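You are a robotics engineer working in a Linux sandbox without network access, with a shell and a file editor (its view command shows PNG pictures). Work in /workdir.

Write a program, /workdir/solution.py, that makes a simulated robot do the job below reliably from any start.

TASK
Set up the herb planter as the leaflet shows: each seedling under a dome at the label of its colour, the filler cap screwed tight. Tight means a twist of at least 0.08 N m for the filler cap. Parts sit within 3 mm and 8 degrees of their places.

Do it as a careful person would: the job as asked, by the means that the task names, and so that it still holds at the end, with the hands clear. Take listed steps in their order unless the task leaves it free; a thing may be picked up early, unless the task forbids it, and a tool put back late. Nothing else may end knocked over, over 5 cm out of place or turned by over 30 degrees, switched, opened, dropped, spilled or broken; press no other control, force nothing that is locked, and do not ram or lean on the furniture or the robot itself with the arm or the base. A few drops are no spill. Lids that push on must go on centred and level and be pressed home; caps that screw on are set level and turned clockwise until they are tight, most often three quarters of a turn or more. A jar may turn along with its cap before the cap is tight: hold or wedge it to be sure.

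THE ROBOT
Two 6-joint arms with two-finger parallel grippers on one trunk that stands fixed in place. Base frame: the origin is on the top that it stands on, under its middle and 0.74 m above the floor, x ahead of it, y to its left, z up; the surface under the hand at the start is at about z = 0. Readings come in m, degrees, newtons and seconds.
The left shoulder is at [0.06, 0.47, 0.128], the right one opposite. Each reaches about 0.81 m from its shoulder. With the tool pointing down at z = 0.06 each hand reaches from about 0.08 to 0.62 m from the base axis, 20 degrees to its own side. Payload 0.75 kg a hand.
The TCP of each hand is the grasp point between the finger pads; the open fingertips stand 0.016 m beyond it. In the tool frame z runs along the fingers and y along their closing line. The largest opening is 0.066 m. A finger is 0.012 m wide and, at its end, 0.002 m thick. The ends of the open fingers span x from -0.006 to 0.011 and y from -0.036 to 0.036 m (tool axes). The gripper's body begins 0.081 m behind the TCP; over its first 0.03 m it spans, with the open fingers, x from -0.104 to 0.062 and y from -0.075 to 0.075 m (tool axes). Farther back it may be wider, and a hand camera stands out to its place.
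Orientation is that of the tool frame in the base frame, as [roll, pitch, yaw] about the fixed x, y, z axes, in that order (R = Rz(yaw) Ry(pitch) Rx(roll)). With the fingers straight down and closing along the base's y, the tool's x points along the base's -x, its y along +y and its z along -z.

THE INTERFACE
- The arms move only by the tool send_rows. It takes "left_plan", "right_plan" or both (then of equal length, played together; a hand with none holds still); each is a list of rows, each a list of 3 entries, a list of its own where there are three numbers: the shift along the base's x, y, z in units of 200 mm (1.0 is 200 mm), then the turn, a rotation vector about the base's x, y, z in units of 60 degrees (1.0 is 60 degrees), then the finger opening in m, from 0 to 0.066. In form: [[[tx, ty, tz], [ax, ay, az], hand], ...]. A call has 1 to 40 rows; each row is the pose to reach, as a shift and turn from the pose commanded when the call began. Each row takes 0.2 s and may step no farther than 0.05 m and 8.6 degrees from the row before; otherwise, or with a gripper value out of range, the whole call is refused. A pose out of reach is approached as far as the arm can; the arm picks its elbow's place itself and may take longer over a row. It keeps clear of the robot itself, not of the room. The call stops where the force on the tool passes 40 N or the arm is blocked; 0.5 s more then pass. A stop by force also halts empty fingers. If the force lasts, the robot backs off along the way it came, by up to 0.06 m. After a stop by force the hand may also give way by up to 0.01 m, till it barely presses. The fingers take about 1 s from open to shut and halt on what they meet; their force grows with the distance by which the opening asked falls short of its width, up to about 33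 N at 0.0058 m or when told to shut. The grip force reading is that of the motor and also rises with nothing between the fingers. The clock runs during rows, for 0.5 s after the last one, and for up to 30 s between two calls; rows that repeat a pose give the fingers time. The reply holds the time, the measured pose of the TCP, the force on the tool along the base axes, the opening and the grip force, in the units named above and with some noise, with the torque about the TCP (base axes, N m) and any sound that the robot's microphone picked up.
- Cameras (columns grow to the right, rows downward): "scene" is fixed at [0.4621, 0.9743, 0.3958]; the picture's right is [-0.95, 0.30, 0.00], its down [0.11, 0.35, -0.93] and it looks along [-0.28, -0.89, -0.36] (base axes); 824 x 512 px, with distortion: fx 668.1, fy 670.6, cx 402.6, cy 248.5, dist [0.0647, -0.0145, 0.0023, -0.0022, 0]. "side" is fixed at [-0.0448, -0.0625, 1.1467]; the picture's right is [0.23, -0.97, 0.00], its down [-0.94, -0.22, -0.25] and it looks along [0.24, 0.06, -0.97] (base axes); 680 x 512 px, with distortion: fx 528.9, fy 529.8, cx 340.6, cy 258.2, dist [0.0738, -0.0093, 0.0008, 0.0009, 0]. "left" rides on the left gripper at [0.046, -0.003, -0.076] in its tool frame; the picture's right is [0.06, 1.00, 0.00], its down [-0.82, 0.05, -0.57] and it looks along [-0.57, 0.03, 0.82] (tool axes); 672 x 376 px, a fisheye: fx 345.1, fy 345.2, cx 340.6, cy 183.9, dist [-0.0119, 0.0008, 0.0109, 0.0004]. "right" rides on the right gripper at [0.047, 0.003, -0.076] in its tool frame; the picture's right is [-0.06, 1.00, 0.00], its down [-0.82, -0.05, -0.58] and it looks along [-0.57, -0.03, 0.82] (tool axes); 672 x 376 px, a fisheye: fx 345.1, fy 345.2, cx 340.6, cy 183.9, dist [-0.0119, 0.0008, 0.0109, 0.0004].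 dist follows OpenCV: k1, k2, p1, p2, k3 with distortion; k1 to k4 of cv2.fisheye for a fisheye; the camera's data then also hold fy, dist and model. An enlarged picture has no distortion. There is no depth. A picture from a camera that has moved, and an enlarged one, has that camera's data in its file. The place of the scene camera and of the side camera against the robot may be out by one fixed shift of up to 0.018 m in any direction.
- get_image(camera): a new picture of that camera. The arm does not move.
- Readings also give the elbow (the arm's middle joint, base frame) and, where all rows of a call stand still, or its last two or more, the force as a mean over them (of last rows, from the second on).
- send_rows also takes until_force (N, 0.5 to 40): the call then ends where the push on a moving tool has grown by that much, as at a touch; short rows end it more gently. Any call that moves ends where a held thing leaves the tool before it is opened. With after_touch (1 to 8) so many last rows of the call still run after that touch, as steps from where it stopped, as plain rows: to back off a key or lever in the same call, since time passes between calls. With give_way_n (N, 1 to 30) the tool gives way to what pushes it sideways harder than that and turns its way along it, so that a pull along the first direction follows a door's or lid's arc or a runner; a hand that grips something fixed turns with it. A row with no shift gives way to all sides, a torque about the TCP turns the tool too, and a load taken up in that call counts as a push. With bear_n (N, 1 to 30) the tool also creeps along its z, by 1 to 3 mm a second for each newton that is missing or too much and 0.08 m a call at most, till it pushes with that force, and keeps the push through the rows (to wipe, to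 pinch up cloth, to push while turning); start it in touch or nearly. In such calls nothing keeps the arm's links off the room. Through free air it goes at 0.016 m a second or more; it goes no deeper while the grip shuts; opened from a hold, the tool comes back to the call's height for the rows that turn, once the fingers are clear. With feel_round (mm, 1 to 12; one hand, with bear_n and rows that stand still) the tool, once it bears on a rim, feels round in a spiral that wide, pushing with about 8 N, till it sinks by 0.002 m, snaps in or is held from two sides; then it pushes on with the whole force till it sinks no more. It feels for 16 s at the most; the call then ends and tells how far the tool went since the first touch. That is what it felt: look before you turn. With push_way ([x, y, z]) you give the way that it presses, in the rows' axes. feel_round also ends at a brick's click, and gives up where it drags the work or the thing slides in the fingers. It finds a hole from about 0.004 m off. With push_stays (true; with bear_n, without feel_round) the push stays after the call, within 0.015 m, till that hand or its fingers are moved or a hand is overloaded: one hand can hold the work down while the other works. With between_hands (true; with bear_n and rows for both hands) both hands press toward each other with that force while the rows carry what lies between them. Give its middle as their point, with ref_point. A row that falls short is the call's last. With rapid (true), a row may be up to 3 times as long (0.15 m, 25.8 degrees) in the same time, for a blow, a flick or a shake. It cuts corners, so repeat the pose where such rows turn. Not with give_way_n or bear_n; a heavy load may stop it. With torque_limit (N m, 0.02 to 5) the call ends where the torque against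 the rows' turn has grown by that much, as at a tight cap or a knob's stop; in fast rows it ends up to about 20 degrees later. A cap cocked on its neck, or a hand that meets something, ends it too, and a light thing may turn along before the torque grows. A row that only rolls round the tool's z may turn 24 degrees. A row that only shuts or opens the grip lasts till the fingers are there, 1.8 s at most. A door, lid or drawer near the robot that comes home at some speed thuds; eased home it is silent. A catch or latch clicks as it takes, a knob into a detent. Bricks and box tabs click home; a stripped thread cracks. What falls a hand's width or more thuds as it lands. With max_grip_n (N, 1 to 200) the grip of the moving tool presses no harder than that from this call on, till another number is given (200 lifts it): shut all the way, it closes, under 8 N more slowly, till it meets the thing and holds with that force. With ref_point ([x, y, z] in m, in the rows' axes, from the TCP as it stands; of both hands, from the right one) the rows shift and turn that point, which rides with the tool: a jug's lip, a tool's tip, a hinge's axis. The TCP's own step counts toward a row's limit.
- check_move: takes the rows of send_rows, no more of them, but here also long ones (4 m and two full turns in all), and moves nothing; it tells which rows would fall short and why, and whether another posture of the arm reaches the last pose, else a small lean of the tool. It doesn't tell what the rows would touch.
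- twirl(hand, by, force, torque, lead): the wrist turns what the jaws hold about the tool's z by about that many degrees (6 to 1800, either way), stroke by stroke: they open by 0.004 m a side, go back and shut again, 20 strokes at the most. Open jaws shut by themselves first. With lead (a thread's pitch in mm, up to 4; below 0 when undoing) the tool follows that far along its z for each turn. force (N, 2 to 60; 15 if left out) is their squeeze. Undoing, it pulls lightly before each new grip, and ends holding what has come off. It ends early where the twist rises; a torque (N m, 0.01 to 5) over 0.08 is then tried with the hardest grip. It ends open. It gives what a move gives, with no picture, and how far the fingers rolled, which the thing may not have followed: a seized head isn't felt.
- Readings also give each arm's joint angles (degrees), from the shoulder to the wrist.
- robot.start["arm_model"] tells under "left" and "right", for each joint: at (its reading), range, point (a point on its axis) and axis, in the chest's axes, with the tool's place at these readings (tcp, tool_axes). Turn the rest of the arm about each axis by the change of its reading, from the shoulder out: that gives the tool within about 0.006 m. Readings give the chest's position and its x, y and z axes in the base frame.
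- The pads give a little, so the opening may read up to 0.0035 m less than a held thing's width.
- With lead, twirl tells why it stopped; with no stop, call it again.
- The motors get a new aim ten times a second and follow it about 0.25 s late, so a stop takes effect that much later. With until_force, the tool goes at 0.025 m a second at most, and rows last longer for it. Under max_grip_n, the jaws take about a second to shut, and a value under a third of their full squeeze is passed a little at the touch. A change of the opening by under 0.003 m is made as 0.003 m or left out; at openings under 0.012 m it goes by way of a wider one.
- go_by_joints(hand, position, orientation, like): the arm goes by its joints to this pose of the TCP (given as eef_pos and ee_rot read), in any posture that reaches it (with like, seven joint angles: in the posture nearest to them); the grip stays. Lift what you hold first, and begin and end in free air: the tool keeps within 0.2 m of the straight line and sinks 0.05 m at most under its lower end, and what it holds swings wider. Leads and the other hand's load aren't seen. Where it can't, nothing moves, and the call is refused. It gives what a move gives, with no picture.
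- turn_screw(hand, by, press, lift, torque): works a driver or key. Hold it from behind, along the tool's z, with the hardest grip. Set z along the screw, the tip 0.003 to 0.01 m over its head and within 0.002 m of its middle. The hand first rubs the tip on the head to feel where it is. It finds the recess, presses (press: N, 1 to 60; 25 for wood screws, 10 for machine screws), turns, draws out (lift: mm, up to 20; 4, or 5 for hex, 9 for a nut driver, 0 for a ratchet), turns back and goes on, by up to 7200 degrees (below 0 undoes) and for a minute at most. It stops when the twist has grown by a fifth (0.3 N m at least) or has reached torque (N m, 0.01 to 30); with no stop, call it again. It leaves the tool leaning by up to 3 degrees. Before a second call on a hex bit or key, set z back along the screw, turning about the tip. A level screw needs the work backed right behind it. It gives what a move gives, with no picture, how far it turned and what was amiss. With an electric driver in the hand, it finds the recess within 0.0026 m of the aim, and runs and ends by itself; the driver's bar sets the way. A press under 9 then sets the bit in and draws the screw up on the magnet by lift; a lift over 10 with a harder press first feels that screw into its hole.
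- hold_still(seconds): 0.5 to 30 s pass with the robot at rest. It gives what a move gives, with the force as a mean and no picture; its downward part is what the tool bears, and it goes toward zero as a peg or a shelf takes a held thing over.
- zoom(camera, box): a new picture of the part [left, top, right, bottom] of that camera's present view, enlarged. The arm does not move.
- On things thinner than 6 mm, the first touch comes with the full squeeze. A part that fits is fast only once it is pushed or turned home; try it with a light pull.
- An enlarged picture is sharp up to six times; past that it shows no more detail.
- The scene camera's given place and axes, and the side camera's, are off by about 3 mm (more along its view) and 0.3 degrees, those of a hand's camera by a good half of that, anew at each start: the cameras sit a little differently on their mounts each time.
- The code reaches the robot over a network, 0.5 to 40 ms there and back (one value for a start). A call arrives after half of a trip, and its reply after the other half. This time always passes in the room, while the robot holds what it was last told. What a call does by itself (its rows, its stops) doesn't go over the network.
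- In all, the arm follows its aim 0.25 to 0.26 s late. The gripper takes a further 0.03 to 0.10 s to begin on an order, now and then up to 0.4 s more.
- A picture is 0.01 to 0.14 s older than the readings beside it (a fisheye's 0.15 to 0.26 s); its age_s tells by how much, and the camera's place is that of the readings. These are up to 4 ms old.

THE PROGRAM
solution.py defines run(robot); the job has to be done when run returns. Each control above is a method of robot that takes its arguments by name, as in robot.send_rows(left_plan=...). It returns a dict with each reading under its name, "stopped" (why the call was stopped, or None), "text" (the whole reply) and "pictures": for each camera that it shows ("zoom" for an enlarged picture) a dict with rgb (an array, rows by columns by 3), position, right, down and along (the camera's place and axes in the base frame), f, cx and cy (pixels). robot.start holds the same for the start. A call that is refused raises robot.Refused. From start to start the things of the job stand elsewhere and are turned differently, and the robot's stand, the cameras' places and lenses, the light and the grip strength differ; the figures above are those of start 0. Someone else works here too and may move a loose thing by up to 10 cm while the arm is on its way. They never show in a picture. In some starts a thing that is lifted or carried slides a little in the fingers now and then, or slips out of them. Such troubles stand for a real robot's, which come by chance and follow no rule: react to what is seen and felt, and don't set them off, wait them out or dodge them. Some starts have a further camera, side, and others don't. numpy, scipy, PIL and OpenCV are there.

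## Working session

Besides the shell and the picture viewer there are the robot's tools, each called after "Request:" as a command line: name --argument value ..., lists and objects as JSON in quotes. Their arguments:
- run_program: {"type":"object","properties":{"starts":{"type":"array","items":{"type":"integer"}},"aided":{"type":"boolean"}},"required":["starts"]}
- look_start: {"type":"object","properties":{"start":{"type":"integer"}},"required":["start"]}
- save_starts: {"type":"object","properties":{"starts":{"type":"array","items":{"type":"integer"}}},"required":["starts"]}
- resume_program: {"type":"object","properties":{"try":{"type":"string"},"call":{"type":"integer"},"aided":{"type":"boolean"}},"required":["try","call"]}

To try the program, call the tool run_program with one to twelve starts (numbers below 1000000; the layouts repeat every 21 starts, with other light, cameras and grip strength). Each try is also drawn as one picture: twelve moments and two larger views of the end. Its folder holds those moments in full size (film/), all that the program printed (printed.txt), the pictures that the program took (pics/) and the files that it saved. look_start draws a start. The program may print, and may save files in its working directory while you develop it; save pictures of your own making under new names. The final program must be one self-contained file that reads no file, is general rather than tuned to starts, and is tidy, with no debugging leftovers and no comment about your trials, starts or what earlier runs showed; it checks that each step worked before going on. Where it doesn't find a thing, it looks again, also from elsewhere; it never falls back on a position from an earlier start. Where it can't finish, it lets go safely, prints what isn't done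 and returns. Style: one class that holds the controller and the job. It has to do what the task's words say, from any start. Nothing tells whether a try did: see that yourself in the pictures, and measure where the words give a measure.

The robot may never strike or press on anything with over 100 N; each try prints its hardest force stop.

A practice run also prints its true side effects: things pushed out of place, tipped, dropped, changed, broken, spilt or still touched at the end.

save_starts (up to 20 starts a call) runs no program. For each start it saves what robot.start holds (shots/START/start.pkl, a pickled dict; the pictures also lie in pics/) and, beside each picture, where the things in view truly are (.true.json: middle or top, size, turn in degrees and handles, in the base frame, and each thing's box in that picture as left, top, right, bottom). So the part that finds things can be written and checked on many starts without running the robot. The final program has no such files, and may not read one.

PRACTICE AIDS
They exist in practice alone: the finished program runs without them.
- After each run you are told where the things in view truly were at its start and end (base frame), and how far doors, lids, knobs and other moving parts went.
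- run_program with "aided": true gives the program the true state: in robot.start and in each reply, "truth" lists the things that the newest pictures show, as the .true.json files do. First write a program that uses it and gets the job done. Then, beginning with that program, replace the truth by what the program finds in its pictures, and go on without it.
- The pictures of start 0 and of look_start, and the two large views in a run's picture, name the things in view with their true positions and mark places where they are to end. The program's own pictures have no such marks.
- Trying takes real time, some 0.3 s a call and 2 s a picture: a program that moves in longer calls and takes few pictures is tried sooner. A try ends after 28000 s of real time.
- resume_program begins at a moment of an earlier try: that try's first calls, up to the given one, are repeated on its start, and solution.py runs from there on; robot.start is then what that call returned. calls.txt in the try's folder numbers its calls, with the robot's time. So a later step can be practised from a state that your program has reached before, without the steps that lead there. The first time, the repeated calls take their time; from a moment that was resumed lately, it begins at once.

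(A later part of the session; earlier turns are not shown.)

Request:
run_program --starts '[63,64,68,69,73,74,75,76,77,78,79,70]' --aided true

```text
start 63: the program ran to its end; ended at 1224 s after 460 calls; force stops 0; side effects: none; picture: runs/016_start63/film.png
truly, at the start (base frame, m): planter tank middle [0.218, 0.074, 0.035], turned -94.0 degrees; level float middle [0.525, -0.233, 0.045], turned 39.0 degrees; planter deck middle [0.384, 0.065, 0.021], turned -91.0 degrees; planting cup middle [0.071, 0.277, 0.024], turned -131.0 degrees; basil seedling middle [0.31, 0.299, 0.044], turned -90.0 degrees; seedling dome middle [0.275, -0.158, 0.035], turned -106.0 degrees; planting cup middle [0.178, 0.311, 0.024], turned 155.0 degrees; shiso seedling middle [0.328, 0.536, 0.04], turned -144.0 degrees; seedling dome middle [0.171, -0.136, 0.035], turned -81.0 degrees; planting cup middle [0.217, 0.411, 0.024], turned 12.0 degrees; chive seedling middle [0.31, 0.45, 0.044], turned -136.0 degrees; seedling dome middle [0.051, -0.32, 0.035], turned -74.0 degrees; lamp post middle [0.289, -0.376, 0.084], turned -126.0 degrees; lamp hood middle [0.423, 0.374, 0.015], turned -91.0 degrees; filler cap middle [0.367, -0.197, 0.008], turned -136.0 degrees; post holder middle [0.289, -0.376, 0.014], turned -126.0 degrees
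truly, at the end (base frame, m): planter tank middle [0.219, 0.073, 0.035], turned -94.0 degrees; level float middle [0.25, -0.053, 0.053], turned -54.0 degrees; planter deck middle [0.219, 0.073, 0.085], turned -94.0 degrees; planting cup middle [0.202, -0.012, 0.066], turned -120.0 degrees; basil seedling middle [0.215, 0.157, 0.086], turned -124.0 degrees; seedling dome middle [0.201, -0.012, 0.116], turned -94.0 degrees; planting cup middle [0.214, 0.158, 0.066], turned 135.0 degrees; shiso seedling middle [0.207, 0.074, 0.086], turned 137.0 degrees; seedling dome middle [0.214, 0.157, 0.116], turned 94.0 degrees; planting cup middle [0.207, 0.074, 0.066], turned -7.0 degrees; chive seedling middle [0.201, -0.012, 0.086], turned 146.0 degrees; seedling dome middle [0.207, 0.074, 0.116], turned 71.0 degrees; lamp post middle [0.261, 0.07, 0.159], turned 86.0 degrees; lamp hood middle [0.23, 0.072, 0.227], turned -94.0 degrees; filler cap middle [0.268, 0.196, 0.086], turned -19.0 degrees; post holder middle [0.289, -0.376, 0.014], turned -126.0 degrees
the deck is not where it was
The planter is set up.
calls 460 real 1509

start 64: the program ran to its end; ended at 1203 s after 461 calls; force stops 0; side effects: none; picture: runs/016_start64/film.png
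truly, at the start (base frame, m): planter tank middle [0.254, 0.05, 0.035], turned -86.0 degrees; level float middle [0.135, -0.069, 0.045], turned -35.0 degrees; planter deck middle [0.438, 0.067, 0.021], turned -85.0 degrees; planting cup middle [0.178, 0.299, 0.024], turned -86.0 degrees; basil seedling middle [0.368, 0.281, 0.044], turned -96.0 degrees; seedling dome middle [0.3, -0.162, 0.035], turned -3.0 degrees; planting cup middle [0.264, 0.344, 0.024], turned 24.0 degrees; shiso seedling middle [0.388, 0.513, 0.04], turned 109.0 degrees; seedling dome middle [0.227, -0.258, 0.035], turned -90.0 degrees; planting cup middle [0.306, 0.55, 0.024], turned -101.0 degrees; chive seedling middle [0.375, 0.356, 0.044], turned -26.0 degrees; seedling dome middle [0.238, -0.388, 0.035], turned 39.0 degrees; lamp post middle [0.464, -0.325, 0.084], turned -116.0 degrees; lamp hood middle [0.513, 0.475, 0.015], turned -86.0 degrees; filler cap middle [0.468, -0.24, 0.008], turned 89.0 degrees; post holder middle [0.464, -0.325, 0.014], turned -116.0 degrees
truly, at the end (base frame, m): planter tank middle [0.255, 0.05, 0.035], turned -86.0 degrees; level float middle [0.303, -0.071, 0.053], turned -46.0 degrees; planter deck middle [0.255, 0.049, 0.085], turned -86.0 degrees; planting cup middle [0.243, 0.048, 0.066], turned -67.0 degrees; basil seedling middle [0.238, 0.133, 0.086], turned -137.0 degrees; seedling dome middle [0.25, -0.037, 0.116], turned 16.0 degrees; planting cup middle [0.249, -0.037, 0.066], turned -171.0 degrees; shiso seedling middle [0.242, 0.048, 0.086], turned 37.0 degrees; seedling dome middle [0.243, 0.048, 0.116], turned 139.0 degrees; planting cup middle [0.237, 0.133, 0.066], turned 173.0 degrees; chive seedling middle [0.25, -0.038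, 0.086], turned 144.0 degrees; seedling dome middle [0.238, 0.133, 0.116], turned -76.0 degrees; lamp post middle [0.297, 0.052, 0.159], turned -86.0 degrees; lamp hood middle [0.266, 0.05, 0.227], turned -86.0 degrees; filler cap middle [0.287, 0.178, 0.086], turned -11.0 degrees; seedling holder middle [0.375, 0.356, 0.012], turned -96.0 degrees
the left arm was stopped: stopped in row 7 (left hand): the held thing left the tool; the commanded pose is now the measured one
The planter is set up.
calls 461 real 1432

start 68: the program ran to its end; ended at 1207 s after 458 calls; force stops 0; side effects: none; picture: runs/016_start68/film.png
truly, at the start (base frame, m): planter tank middle [0.207, 0.088, 0.035], turned -83.0 degrees; level float middle [0.288, -0.206, 0.045], turned -47.0 degrees; planter deck middle [0.41, -0.026, 0.021], turned -97.0 degrees; planting cup middle [0.101, 0.309, 0.024], turned -108.0 degrees; basil seedling middle [0.325, 0.326, 0.044], turned -87.0 degrees; seedling dome middle [0.169, -0.218, 0.035], turned -4.0 degrees; planting cup middle [0.23, 0.369, 0.024], turned -111.0 degrees; shiso seedling middle [0.317, 0.476, 0.044], turned -52.0 degrees; seedling dome middle [0.059, -0.323, 0.035], turned 33.0 degrees; planting cup middle [0.21, 0.525, 0.024], turned -58.0 degrees; chive seedling middle [0.321, 0.401, 0.044], turned -17.0 degrees; seedling dome middle [0.289, -0.347, 0.035], turned 88.0 degrees; lamp post middle [0.394, -0.319, 0.084], turned -103.0 degrees; lamp hood middle [0.434, 0.285, 0.015], turned -96.0 degrees; filler cap middle [0.25, -0.13, 0.008], turned -165.0 degrees; post holder middle [0.394, -0.319, 0.014], turned -103.0 degrees
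truly, at the end (base frame, m): planter tank middle [0.207, 0.088, 0.035], turned -83.0 degrees; level float middle [0.261, -0.03, 0.053], turned -25.0 degrees; planter deck middle [0.206, 0.087, 0.085], turned -83.0 degrees; planting cup middle [0.205, 0.002, 0.066], turned -101.0 degrees; basil seedling middle [0.184, 0.17, 0.086], turned -125.0 degrees; seedling dome middle [0.205, 0.002, 0.116], turned 3.0 degrees; planting cup middle [0.184, 0.17, 0.066], turned -148.0 degrees; shiso seedling middle [0.195, 0.084, 0.086], turned -120.0 degrees; seedling dome middle [0.196, 0.085, 0.116], turned 175.0 degrees; planting cup middle [0.195, 0.085, 0.066], turned -97.0 degrees; chive seedling middle [0.205, 0.001, 0.086], turned -70.0 degrees; seedling dome middle [0.183, 0.17, 0.116], turned -115.0 degrees; lamp post middle [0.248, 0.092, 0.159], turned 97.0 degrees; lamp hood middle [0.217, 0.089, 0.227], turned -83.0 degrees; filler cap middle [0.232, 0.217, 0.086], turned -67.0 degrees; seedling holder middle [0.321, 0.401, 0.012], turned -87.0 degrees
The planter is set up.
calls 458 real 1459

start 69: the program ran to its end; ended at 1371 s after 508 calls; force stops 0; side effects: none; picture: runs/016_start69/film.png
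truly, at the start (base frame, m): planter tank middle [0.26, 0.03, 0.035], turned -83.0 degrees; level float middle [0.418, -0.129, 0.045], turned 155.0 degrees; planter deck middle [0.432, 0.066, 0.021], turned -87.0 degrees; planting cup middle [0.209, 0.294, 0.024], turned 22.0 degrees; basil seedling middle [0.337, 0.303, 0.044], turned -90.0 degrees; seedling dome middle [0.305, -0.201, 0.035], turned 1.0 degrees; planting cup middle [0.086, 0.339, 0.024], turned 105.0 degrees; shiso seedling middle [0.418, 0.549, 0.04], turned 53.0 degrees; seedling dome middle [0.049, -0.125, 0.035], turned -95.0 degrees; planting cup middle [0.271, 0.554, 0.024], turned 92.0 degrees; chive seedling middle [0.337, 0.378, 0.044], turned -20.0 degrees; seedling dome middle [0.281, -0.303, 0.035], turned 166.0 degrees; lamp post middle [0.392, -0.332, 0.084], turned -76.0 degrees; lamp hood middle [0.544, 0.384, 0.015], turned -11.0 degrees; filler cap middle [0.445, -0.22, 0.008], turned -3.0 degrees; seedling holder middle [0.337, 0.378, 0.012], turned -90.0 degrees
truly, at the end (base frame, m): planter tank middle [0.261, 0.029, 0.035], turned -84.0 degrees; level float middle [0.313, -0.09, 0.053], turned 161.0 degrees; planter deck middle [0.261, 0.029, 0.085], turned -84.0 degrees; planting cup middle [0.241, 0.112, 0.066], turned -2.0 degrees; basil seedling middle [0.24, 0.112, 0.086], turned -130.0 degrees; seedling dome middle [0.249, 0.028, 0.116], turned -113.0 degrees; planting cup middle [0.249, 0.027, 0.066], turned 156.0 degrees; shiso seedling middle [0.249, 0.026, 0.086], turned -40.0 degrees; seedling dome middle [0.258, -0.058, 0.116], turned -105.0 degrees; planting cup middle [0.258, -0.057, 0.066], turned -143.0 degrees; chive seedling middle [0.258, -0.059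, 0.086], turned 135.0 degrees; seedling dome middle [0.24, 0.112, 0.116], turned 6.0 degrees; lamp post middle [0.303, 0.033, 0.159], turned 96.0 degrees; lamp hood middle [0.271, 0.03, 0.228], turned -84.0 degrees; filler cap middle [0.288, 0.159, 0.086], turned -90.0 degrees; seedling holder middle [0.337, 0.378, 0.012], turned -90.0 degrees
the deck is not where it was
the left arm was stopped: stopped in row 9 (left hand): the held thing left the tool; the commanded pose is now the measured one
The planter is set up.
calls 508 real 1640

start 73: the program ran to its end; ended at 1316 s after 481 calls; force stops 0; side effects: none; picture: runs/016_start73/film.png
truly, at the start (base frame, m): planter tank middle [0.271, -0.09, 0.035], turned -91.0 degrees; level float middle [0.357, -0.327, 0.045], turned 176.0 degrees; planter deck middle [0.446, -0.114, 0.021], turned -94.0 degrees; planting cup middle [0.145, 0.073, 0.024], turned 155.0 degrees; basil seedling middle [0.36, 0.149, 0.044], turned -90.0 degrees; seedling dome middle [0.279, -0.304, 0.035], turned -94.0 degrees; planting cup middle [0.274, 0.156, 0.024], turned 2.0 degrees; shiso seedling middle [0.409, 0.377, 0.04], turned -85.0 degrees; seedling dome middle [0.132, -0.269, 0.035], turned -113.0 degrees; planting cup middle [0.075, 0.228, 0.024], turned -93.0 degrees; chive seedling middle [0.27, 0.26, 0.04], turned -151.0 degrees; seedling dome middle [0.249, -0.408, 0.035], turned 13.0 degrees; lamp post middle [0.48, -0.474, 0.084], turned -101.0 degrees; lamp hood middle [0.471, 0.218, 0.015], turned 91.0 degrees; filler cap middle [0.373, -0.395, 0.008], turned 16.0 degrees; seedling holder middle [0.36, 0.224, 0.012], turned -90.0 degrees
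truly, at the end (base frame, m): planter tank middle [0.271, -0.09, 0.035], turned -91.0 degrees; level float middle [0.308, -0.215, 0.053], turned -171.0 degrees; planter deck middle [0.271, -0.09, 0.085], turned -91.0 degrees; planting cup middle [0.257, -0.175, 0.066], turned -103.0 degrees; basil seedling middle [0.261, -0.006, 0.086], turned -107.0 degrees; seedling dome middle [0.26, -0.091, 0.116], turned -66.0 degrees; planting cup middle [0.26, -0.091, 0.066], turned 165.0 degrees; shiso seedling middle [0.261, -0.092, 0.086], turned 62.0 degrees; seedling dome middle [0.258, -0.174, 0.116], turned -131.0 degrees; planting cup middle [0.261, -0.005, 0.066], turned -65.0 degrees; chive seedling middle [0.258, -0.174, 0.086], turned 162.0 degrees; seedling dome middle [0.262, -0.005, 0.116], turned -169.0 degrees; lamp post middle [0.313, -0.091, 0.159], turned -91.0 degrees; lamp hood middle [0.282, -0.09, 0.228], turned -91.0 degrees; filler cap middle [0.315, 0.035, 0.086], turned 91.0 degrees; post holder middle [0.48, -0.474, 0.014], turned -101.0 degrees
The planter is set up.
calls 481 real 1545

start 74: the program ran to its end; ended at 1273 s after 475 calls; force stops 0; side effects: none; picture: runs/016_start74/film.png
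truly, at the start (base frame, m): planter tank middle [0.286, 0.014, 0.035], turned -90.0 degrees; level float middle [0.075, -0.279, 0.045], turned 97.0 degrees; planter deck middle [0.445, -0.017, 0.021], turned -95.0 degrees; planting cup middle [0.166, 0.128, 0.024], turned -27.0 degrees; basil seedling middle [0.294, 0.235, 0.04], turned 9.0 degrees; seedling dome middle [0.108, -0.202, 0.035], turned 68.0 degrees; planting cup middle [0.199, 0.278, 0.024], turned 40.0 degrees; shiso seedling middle [0.372, 0.502, 0.04], turned -58.0 degrees; seedling dome middle [0.26, -0.214, 0.035], turned 88.0 degrees; planting cup middle [0.213, 0.484, 0.024], turned -156.0 degrees; chive seedling middle [0.378, 0.315, 0.044], turned -22.0 degrees; seedling dome middle [0.279, -0.422, 0.035], turned 175.0 degrees; lamp post middle [0.486, -0.341, 0.084], turned -90.0 degrees; lamp hood middle [0.488, 0.372, 0.015], turned -93.0 degrees; filler cap middle [0.285, -0.298, 0.008], turned 148.0 degrees; seedling holder middle [0.378, 0.315, 0.012], turned -92.0 degrees
truly, at the end (base frame, m): planter tank middle [0.287, 0.013, 0.035], turned -90.0 degrees; level float middle [0.326, -0.11, 0.053], turned 68.0 degrees; planter deck middle [0.287, 0.013, 0.085], turned -90.0 degrees; planting cup middle [0.276, -0.072, 0.066], turned 154.0 degrees; basil seedling middle [0.276, 0.097, 0.086], turned -6.0 degrees; seedling dome middle [0.275, 0.099, 0.116], turned -111.0 degrees; planting cup middle [0.275, 0.098, 0.066], turned 41.0 degrees; shiso seedling middle [0.274, 0.012, 0.086], turned -118.0 degrees; seedling dome middle [0.275, 0.013, 0.116], turned -106.0 degrees; planting cup middle [0.275, 0.014, 0.066], turned -157.0 degrees; chive seedling middle [0.277, -0.073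, 0.086], turned 99.0 degrees; seedling dome middle [0.276, -0.072, 0.116], turned -139.0 degrees; lamp post middle [0.329, 0.014, 0.159], turned 90.0 degrees; lamp hood middle [0.298, 0.013, 0.227], turned -90.0 degrees; filler cap middle [0.328, 0.14, 0.086], turned 41.0 degrees; seedling holder middle [0.378, 0.315, 0.012], turned -92.0 degrees
The planter is set up.
calls 475 real 1472

start 75: the program ran to its end; ended at 1385 s after 513 calls; force stops 0; side effects: none; picture: runs/016_start75/film.png
truly, at the start (base frame, m): planter tank middle [0.232, -0.067, 0.035], turned 93.0 degrees; level float middle [0.329, -0.253, 0.045], turned 31.0 degrees; planter deck middle [0.402, -0.055, 0.021], turned 90.0 degrees; planting cup middle [0.054, 0.187, 0.024], turned 149.0 degrees; basil seedling middle [0.376, 0.176, 0.044], turned -90.0 degrees; seedling dome middle [0.219, -0.285, 0.035], turned -27.0 degrees; planting cup middle [0.075, 0.087, 0.024], turned 28.0 degrees; shiso seedling middle [0.168, 0.361, 0.04], turned -115.0 degrees; seedling dome middle [0.317, -0.331, 0.035], turned -155.0 degrees; planting cup middle [0.153, 0.219, 0.024], turned 69.0 degrees; chive seedling middle [0.376, 0.251, 0.044], turned -20.0 degrees; seedling dome middle [0.236, -0.434, 0.035], turned 168.0 degrees; lamp post middle [0.38, -0.491, 0.084], turned -106.0 degrees; lamp hood middle [0.633, 0.259, 0.015], turned -96.0 degrees; filler cap middle [0.449, -0.391, 0.008], turned 89.0 degrees; seedling holder middle [0.376, 0.251, 0.012], turned -90.0 degrees
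truly, at the end (base frame, m): planter tank middle [0.232, -0.066, 0.035], turned 93.0 degrees; level float middle [0.188, 0.056, 0.053], turned -146.0 degrees; planter deck middle [0.232, -0.066, 0.085], turned 93.0 degrees; planting cup middle [0.248, -0.151, 0.066], turned 107.0 degrees; basil seedling middle [0.248, -0.152, 0.086], turned 107.0 degrees; seedling dome middle [0.246, -0.065, 0.116], turned -10.0 degrees; planting cup middle [0.241, 0.02, 0.066], turned 53.0 degrees; shiso seedling middle [0.245, -0.066, 0.086], turned 66.0 degrees; seedling dome middle [0.248, -0.152, 0.116], turned -66.0 degrees; planting cup middle [0.245, -0.065, 0.066], turned -65.0 degrees; chive seedling middle [0.242, 0.02, 0.086], turned -49.0 degrees; seedling dome middle [0.241, 0.02, 0.116], turned 20.0 degrees; lamp post middle [0.19, -0.068, 0.159], turned -87.0 degrees; lamp hood middle [0.222, -0.066, 0.228], turned 93.0 degrees; filler cap middle [0.197, -0.193, 0.086], turned -13.0 degrees; post holder middle [0.38, -0.491, 0.014], turned -106.0 degrees
the left arm was stopped: stopped in row 12 (left hand): the held thing left the tool; the commanded pose is now the measured one
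the cup 1 is not in the grip
the dome 1 is not where it was
the right arm was stopped: stopped in row 8 (right hand): the held thing left the tool; the commanded pose is now the measured one
The planter is set up.
calls 513 real 1625

start 76: the program ran to its end; ended at 1451 s after 537 calls; force stops 0; side effects: none; picture: runs/016_start76/film.png
truly, at the start (base frame, m): planter tank middle [0.277, -0.091, 0.035], turned -93.0 degrees; level float middle [0.296, -0.46, 0.045], turned -129.0 degrees; planter deck middle [0.442, -0.09, 0.021], turned -91.0 degrees; planting cup middle [0.1, 0.27, 0.024], turned 133.0 degrees; basil seedling middle [0.161, 0.079, 0.04], turned -26.0 degrees; seedling dome middle [0.169, -0.337, 0.035], turned -101.0 degrees; planting cup middle [0.262, 0.186, 0.024], turned -74.0 degrees; shiso seedling middle [0.125, 0.168, 0.04], turned 165.0 degrees; seedling dome middle [0.267, -0.344, 0.035], turned 122.0 degrees; planting cup middle [0.391, 0.414, 0.024], turned 94.0 degrees; chive seedling middle [0.381, 0.217, 0.044], turned -16.0 degrees; seedling dome middle [0.195, -0.578, 0.035], turned 143.0 degrees; lamp post middle [0.415, -0.447, 0.084], turned -63.0 degrees; lamp hood middle [0.57, 0.249, 0.015], turned -2.0 degrees; filler cap middle [0.453, -0.359, 0.008], turned -141.0 degrees; seedling holder middle [0.381, 0.217, 0.012], turned -86.0 degrees
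truly, at the end (base frame, m): planter tank middle [0.277, -0.091, 0.035], turned -93.0 degrees; level float middle [0.309, -0.218, 0.053], turned -58.0 degrees; planter deck middle [0.277, -0.091, 0.085], turned -94.0 degrees; planting cup middle [0.261, -0.175, 0.066], turned -169.0 degrees; basil seedling middle [0.271, -0.005, 0.086], turned -151.0 degrees; seedling dome middle [0.266, -0.091, 0.116], turned -90.0 degrees; planting cup middle [0.266, -0.092, 0.066], turned 101.0 degrees; shiso seedling middle [0.267, -0.093, 0.086], turned 11.0 degrees; seedling dome middle [0.272, -0.005, 0.116], turned -62.0 degrees; planting cup middle [0.271, -0.005, 0.066], turned 42.0 degrees; chive seedling middle [0.262, -0.174, 0.086], turned -5.0 degrees; seedling dome middle [0.262, -0.175, 0.116], turned -130.0 degrees; lamp post middle [0.32, -0.094, 0.159], turned -94.0 degrees; lamp hood middle [0.288, -0.092, 0.228], turned -94.0 degrees; filler cap middle [0.326, 0.032, 0.086], turned -160.0 degrees; post holder middle [0.414, -0.447, 0.014], turned -63.0 degrees
The planter is set up.
calls 537 real 1646

start 77: the program ran to its end; ended at 1349 s after 490 calls; force stops 0; side effects: none; picture: runs/016_start77/film.png
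truly, at the start (base frame, m): planter tank middle [0.27, -0.086, 0.035], turned -90.0 degrees; level float middle [0.078, -0.311, 0.045], turned -124.0 degrees; planter deck middle [0.429, -0.093, 0.021], turned -87.0 degrees; planting cup middle [0.145, 0.079, 0.024], turned -175.0 degrees; basil seedling middle [0.317, 0.117, 0.04], turned 145.0 degrees; seedling dome middle [0.055, -0.157, 0.035], turned 145.0 degrees; planting cup middle [0.138, 0.197, 0.024], turned 130.0 degrees; shiso seedling middle [0.342, 0.334, 0.044], turned -49.0 degrees; seedling dome middle [0.273, -0.301, 0.035], turned 76.0 degrees; planting cup middle [0.194, 0.371, 0.024], turned 146.0 degrees; chive seedling middle [0.246, 0.216, 0.04], turned 173.0 degrees; seedling dome middle [0.283, -0.475, 0.035], turned 15.0 degrees; lamp post middle [0.456, -0.442, 0.084], turned -103.0 degrees; lamp hood middle [0.544, 0.302, 0.015], turned 36.0 degrees; filler cap middle [0.351, -0.286, 0.008], turned -41.0 degrees; seedling holder middle [0.35, 0.259, 0.012], turned -84.0 degrees
truly, at the end (base frame, m): planter tank middle [0.269, -0.085, 0.035], turned -90.0 degrees; level float middle [0.309, -0.209, 0.053], turned -168.0 degrees; planter deck middle [0.27, -0.085, 0.085], turned -90.0 degrees; planting cup middle [0.259, -0.17, 0.066], turned 19.0 degrees; basil seedling middle [0.259, -0.002, 0.086], turned 131.0 degrees; seedling dome middle [0.259, -0.084, 0.116], turned 116.0 degrees; planting cup middle [0.258, -0.085, 0.066], turned 54.0 degrees; shiso seedling middle [0.257, -0.086, 0.086], turned 73.0 degrees; seedling dome middle [0.258, -0.002, 0.116], turned -118.0 degrees; planting cup middle [0.258, -0.001, 0.066], turned 44.0 degrees; chive seedling middle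 [0.26, -0.171, 0.086], turned -37.0 degrees; seedling dome middle [0.26, -0.17, 0.116], turned 76.0 degrees; lamp post middle [0.312, -0.085, 0.159], turned 90.0 degrees; lamp hood middle [0.28, -0.085, 0.228], turned -90.0 degrees; filler cap middle [0.31, 0.041, 0.086], turned -9.0 degrees; post holder middle [0.456, -0.442, 0.014], turned -103.0 degrees
the cup 2 is not where it was
the post is not where it was
The planter is set up.
calls 490 real 1557

start 78: the program ran to its end; ended at 1241 s after 469 calls; force stops 0; side effects: none; picture: runs/016_start78/film.png
truly, at the start (base frame, m): planter tank middle [0.265, 0.044, 0.035], turned 94.0 degrees; level float middle [0.207, -0.4, 0.045], turned 167.0 degrees; planter deck middle [0.449, -0.016, 0.021], turned -96.0 degrees; planting cup middle [0.267, 0.405, 0.024], turned -52.0 degrees; basil seedling middle [0.357, 0.272, 0.044], turned -90.0 degrees; seedling dome middle [0.151, -0.198, 0.035], turned -109.0 degrees; planting cup middle [0.375, 0.537, 0.024], turned 121.0 degrees; shiso seedling middle [0.358, 0.422, 0.044], turned -55.0 degrees; seedling dome middle [0.257, -0.31, 0.035], turned -80.0 degrees; planting cup middle [0.081, 0.301, 0.024], turned -155.0 degrees; chive seedling middle [0.262, 0.321, 0.04], turned 174.0 degrees; seedling dome middle [0.453, -0.366, 0.035], turned 1.0 degrees; lamp post middle [0.498, -0.253, 0.084], turned -89.0 degrees; lamp hood middle [0.463, 0.323, 0.015], turned -101.0 degrees; filler cap middle [0.326, -0.158, 0.008], turned 177.0 degrees; seedling holder middle [0.358, 0.347, 0.012], turned -90.0 degrees
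truly, at the end (base frame, m): planter tank middle [0.265, 0.044, 0.035], turned 94.0 degrees; level float middle [0.219, 0.165, 0.053], turned 65.0 degrees; planter deck middle [0.265, 0.044, 0.085], turned 94.0 degrees; planting cup middle [0.278, 0.044, 0.066], turned -79.0 degrees; basil seedling middle [0.284, -0.042, 0.086], turned 78.0 degrees; seedling dome middle [0.272, 0.129, 0.116], turned 30.0 degrees; planting cup middle [0.283, -0.04, 0.066], turned -116.0 degrees; shiso seedling middle [0.278, 0.043, 0.086], turned -112.0 degrees; seedling dome middle [0.279, 0.044, 0.116], turned 164.0 degrees; planting cup middle [0.272, 0.129, 0.066], turned -121.0 degrees; chive seedling middle [0.273, 0.128, 0.086], turned 163.0 degrees; seedling dome middle [0.284, -0.04, 0.116], turned 50.0 degrees; lamp post middle [0.223, 0.041, 0.159], turned -86.0 degrees; lamp hood middle [0.255, 0.043, 0.227], turned 94.0 degrees; filler cap middle [0.233, -0.085, 0.086], turned -13.0 degrees; seedling holder middle [0.358, 0.347, 0.012], turned -90.0 degrees
The planter is set up.
calls 469 real 1466

start 79: the program ran to its end; ended at 1246 s after 475 calls; force stops 0; side effects: none; picture: runs/016_start79/film.png
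truly, at the start (base frame, m): planter tank middle [0.226, -0.092, 0.035], turned -99.0 degrees; level float middle [0.38, -0.319, 0.045], turned -91.0 degrees; planter deck middle [0.404, -0.066, 0.021], turned -91.0 degrees; planting cup middle [0.077, 0.139, 0.024], turned -36.0 degrees; basil seedling middle [0.363, 0.161, 0.044], turned -92.0 degrees; seedling dome middle [0.219, -0.303, 0.035], turned -90.0 degrees; planting cup middle [0.271, 0.159, 0.024], turned -7.0 degrees; shiso seedling middle [0.184, 0.286, 0.04], turned -133.0 degrees; seedling dome middle [0.299, -0.395, 0.035], turned -91.0 degrees; planting cup middle [0.208, 0.388, 0.024], turned -83.0 degrees; chive seedling middle [0.365, 0.236, 0.044], turned -22.0 degrees; seedling dome middle [0.217, -0.438, 0.035], turned 70.0 degrees; lamp post middle [0.416, -0.468, 0.084], turned -102.0 degrees; lamp hood middle [0.515, 0.259, 0.015], turned -90.0 degrees; filler cap middle [0.435, -0.343, 0.008], turned -133.0 degrees; seedling holder middle [0.365, 0.236, 0.012], turned -92.0 degrees
truly, at the end (base frame, m): planter tank middle [0.226, -0.092, 0.035], turned -99.0 degrees; level float middle [0.246, -0.222, 0.053], turned -70.0 degrees; planter deck middle [0.226, -0.093, 0.085], turned -99.0 degrees; planting cup middle [0.214, -0.092, 0.066], turned 179.0 degrees; basil seedling middle [0.228, -0.007, 0.086], turned -115.0 degrees; seedling dome middle [0.228, -0.007, 0.116], turned -69.0 degrees; planting cup middle [0.201, -0.175, 0.066], turned -76.0 degrees; shiso seedling middle [0.215, -0.092, 0.086], turned 52.0 degrees; seedling dome middle [0.202, -0.175, 0.116], turned -40.0 degrees; planting cup middle [0.228, -0.007, 0.066], turned -122.0 degrees; chive seedling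 middle [0.201, -0.174, 0.086], turned 14.0 degrees; seedling dome middle [0.215, -0.092, 0.116], turned 120.0 degrees; lamp post middle [0.268, -0.099, 0.159], turned -99.0 degrees; lamp hood middle [0.237, -0.095, 0.227], turned -99.0 degrees; filler cap middle [0.286, 0.025, 0.086], turned -51.0 degrees; post holder middle [0.416, -0.468, 0.014], turned -102.0 degrees
The planter is set up.
calls 475 real 1436

start 70: the program ran to its end; ended at 1295 s after 485 calls; force stops 0; side effects: none; picture: runs/016_start70/film.png
truly, at the start (base frame, m): planter tank middle [0.189, -0.105, 0.035], turned -80.0 degrees; level float middle [0.337, -0.444, 0.045], turned -82.0 degrees; planter deck middle [0.426, -0.158, 0.021], turned -88.0 degrees; planting cup middle [0.286, 0.144, 0.024], turned -95.0 degrees; basil seedling middle [0.361, 0.046, 0.04], turned -32.0 degrees; seedling dome middle [0.175, -0.339, 0.035], turned -55.0 degrees; planting cup middle [0.216, 0.367, 0.024], turned -15.0 degrees; shiso seedling middle [0.258, 0.268, 0.04], turned 15.0 degrees; seedling dome middle [0.242, -0.45, 0.035], turned -2.0 degrees; planting cup middle [0.465, 0.041, 0.024], turned -92.0 degrees; chive seedling middle [0.149, 0.225, 0.04], turned -68.0 degrees; seedling dome middle [0.206, -0.591, 0.035], turned 162.0 degrees; lamp post middle [0.352, -0.51, 0.084], turned -87.0 degrees; lamp hood middle [0.55, 0.276, 0.015], turned 8.0 degrees; filler cap middle [0.401, -0.378, 0.008], turned 6.0 degrees; seedling holder middle [0.36, 0.224, 0.012], turned -90.0 degrees
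truly, at the end (base frame, m): planter tank middle [0.189, -0.105, 0.035], turned -80.0 degrees; level float middle [0.249, -0.22, 0.053], turned 4.0 degrees; planter deck middle [0.189, -0.106, 0.085], turned -80.0 degrees; planting cup middle [0.177, -0.109, 0.066], turned 111.0 degrees; basil seedling middle [0.162, -0.027, 0.086], turned -51.0 degrees; seedling dome middle [0.162, -0.025, 0.116], turned -29.0 degrees; planting cup middle [0.162, -0.025, 0.066], turned -65.0 degrees; shiso seedling middle [0.177, -0.111, 0.086], turned -169.0 degrees; seedling dome middle [0.193, -0.192, 0.116], turned 54.0 degrees; planting cup middle [0.193, -0.192, 0.066], turned 99.0 degrees; chive seedling middle [0.193, -0.192, 0.086], turned -27.0 degrees; seedling dome middle [0.177, -0.11, 0.116], turned -82.0 degrees; lamp post middle [0.231, -0.098, 0.159], turned -80.0 degrees; lamp hood middle [0.2, -0.104, 0.228], turned -80.0 degrees; filler cap middle [0.207, 0.025, 0.086], turned 91.0 degrees; post holder middle [0.352, -0.51, 0.014], turned -87.0 degrees
the cap is not where it was
The planter is set up.
calls 485 real 1488
```

```bash
cd /workdir && cp -r src tmp/src_016 && ls && wc -l src/* && python3 exp/stats.py 016 | tail -40
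```

```text
build.py
dev.py
exp
mont.py
pics
pv.py
runs
shots
show.sh
solution.py
src
start0
tmp
   142 src/a_geom.py
   266 src/b_parts.py
   223 src/c_vision.py
   143 src/d_arm.py
   149 src/e_ways.py
   544 src/f_planter.py
   604 src/g_job.py
  2071 total
float 12 lag [0.2 1.2 2.5] end [-1.2  0.   0.4] doubt 26 [0.36 1.78] side 0.8 proud [0.1 0.1 0.1] tilt 0.6 wig
deck  13 lag [0.  0.8 1.3] end [-0.5  0.1  2. ] doubt 46 [0.77 0.97] side 0.7 proud [0.3 0.4 0.4] tilt 0.1 wig 63:112 76:139
cap   17 lag [0.4 1.6 2.1] end [-0.7  0.1  2.4] doubt 24 [0.31 0.41] side 0.4 proud [-3.6 -3.4 -3.4] tilt 0.7 wig 76:163
cup   37 lag [0.1 1.9 2.8] end [-1.  -0.1  0.9] doubt 72 [0.31 0.36] side 1.2 proud [0.3 0.3 0.3] tilt 0.3 wig
seed  40 lag [0.2 1.2 1.7] end [-0.4  0.2  0.9] doubt 83 [0.42 1.47] side 1.4 proud [0.4 0.4 0.5] tilt 0.9 wig
dome  36 lag [0.2 1.3 3.2] end [-2.2 -0.3  0.5] doubt 75 [0.39 2.87] side 2.0 proud [0.3 0.3 0.7] tilt 1.1 wig
post  13 lag [0.4 1.8 9.1] end [-0.1  1.2  1.9] doubt 36 [0.48 5.26] side 0.6 proud [0.2 0.2 0.4] tilt 0.3 wig 63:411 63:415 63:416 69:462 69:463 73:417
hood  18 lag [-0.1  0.8  1.5] end [-0.2  1.   1.6] doubt 35 [0.52 0.82] side 0.6 proud [0.7 0.7 0.9] tilt 1.6 wig 79:461 79:462
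deck 97%/0.95 tank 98%/1.00 hood 94%/0.95 seed 99%/0.77 tray 98%/0.99 cup 93%/0.91 cap 99%/0.96 stand 98%/0.98 float 100%/0.96 dome 96%/0.91 post 97%/0.93 sleeve 100%/0.76
```

```bash
cd /workdir && python3 exp/ev.py 016 | cut -c1-220 | head -120
```

```text
== 63 44 MISSING ['sleeve', 'post'] | 81 !deck lost | 83 FOUND deck [379 21 -0] err [5 2 3] tilt 0.0/0 | 112 WIGGLE deck 0.9000 | 411 WIGGLE post 0.9000 x2 | 416 WIGGLE post 1.8000
== 64 44 MISSING ['leaflet', 'sleeve', 'post'] | 415 !left row 7 (left hand): held thing left tool | 416 DROPPED hood [542 476 44] | 425 FOUND fallen hood [548 477 0] err [-0 -0 0] tilt 0.6/0
== 68 44 MISSING ['sleeve', 'post']
== 69 44 MISSING ['cup 3', 'sleeve', 'post'] | 83 FOUND cup 3 [274 551 -0] err [3 -2 -0] tilt 0.0/0 | 117 !deck lost | 119 FOUND deck [432 7 0] err [-0 -4 3] tilt 0.0/0 | 316 !left row 9 (left hand): held thing left tool
== 70 45 MISSING ['sleeve', 'post'] | 114 !cap lost | 116 FOUND cap [374 -445 -0] err [7 3 -0] tilt 0.0/0
== 73 44 MISSING ['cup 3', 'sleeve', 'post'] | 60 FOUND cup 3 [140 70 -0] err [-4 -2 -0] tilt 0.0/0 | 417 WIGGLE post 0.9000
== 74 45 MISSING ['cup 3', 'sleeve', 'post'] | 61 FOUND cup 3 [165 131 -0] err [-0 3 -0] tilt 0.0/0
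== 75 44 MISSING ['sleeve', 'post'] | 170 !left row 12 (left hand): held thing left tool | 171 DROPPED cup 1 [55 171 213] | 180 FOUND fallen cup 1 [36 144 17] err [0 -0 0] tilt 72.0/72 | 186 !cup 1 is not in grip x2 | 34
== 76 45 MISSING ['hood', 'dome 3', 'sleeve', 'post'] | 48 FOUND dome 3 [188 -580 0] err [-6 -2 -0] tilt 0.0/0 | 73 FOUND hood [581 280 -0] err [10 2 -0] tilt 0.0/0 | 139 WIGGLE deck 0.9000 | 163 WIGGLE cap 0.9000
== 77 44 MISSING ['cup 3', 'dome 3', 'sleeve', 'post'] | 49 FOUND dome 3 [283 -472 -0] err [0 2 -0] tilt 0.0/0 | 60 FOUND cup 3 [139 81 -0] err [-5 2 -0] tilt 0.0/0 | 213 !cup 2 lost | 216 FOUND cup 2 [85 281 -0] err [-6
== 78 44 MISSING ['sleeve', 'post']
== 79 44 MISSING ['sleeve', 'post'] | 461 WIGGLE hood 0.9000 | 462 WIGGLE hood 1.8000
```

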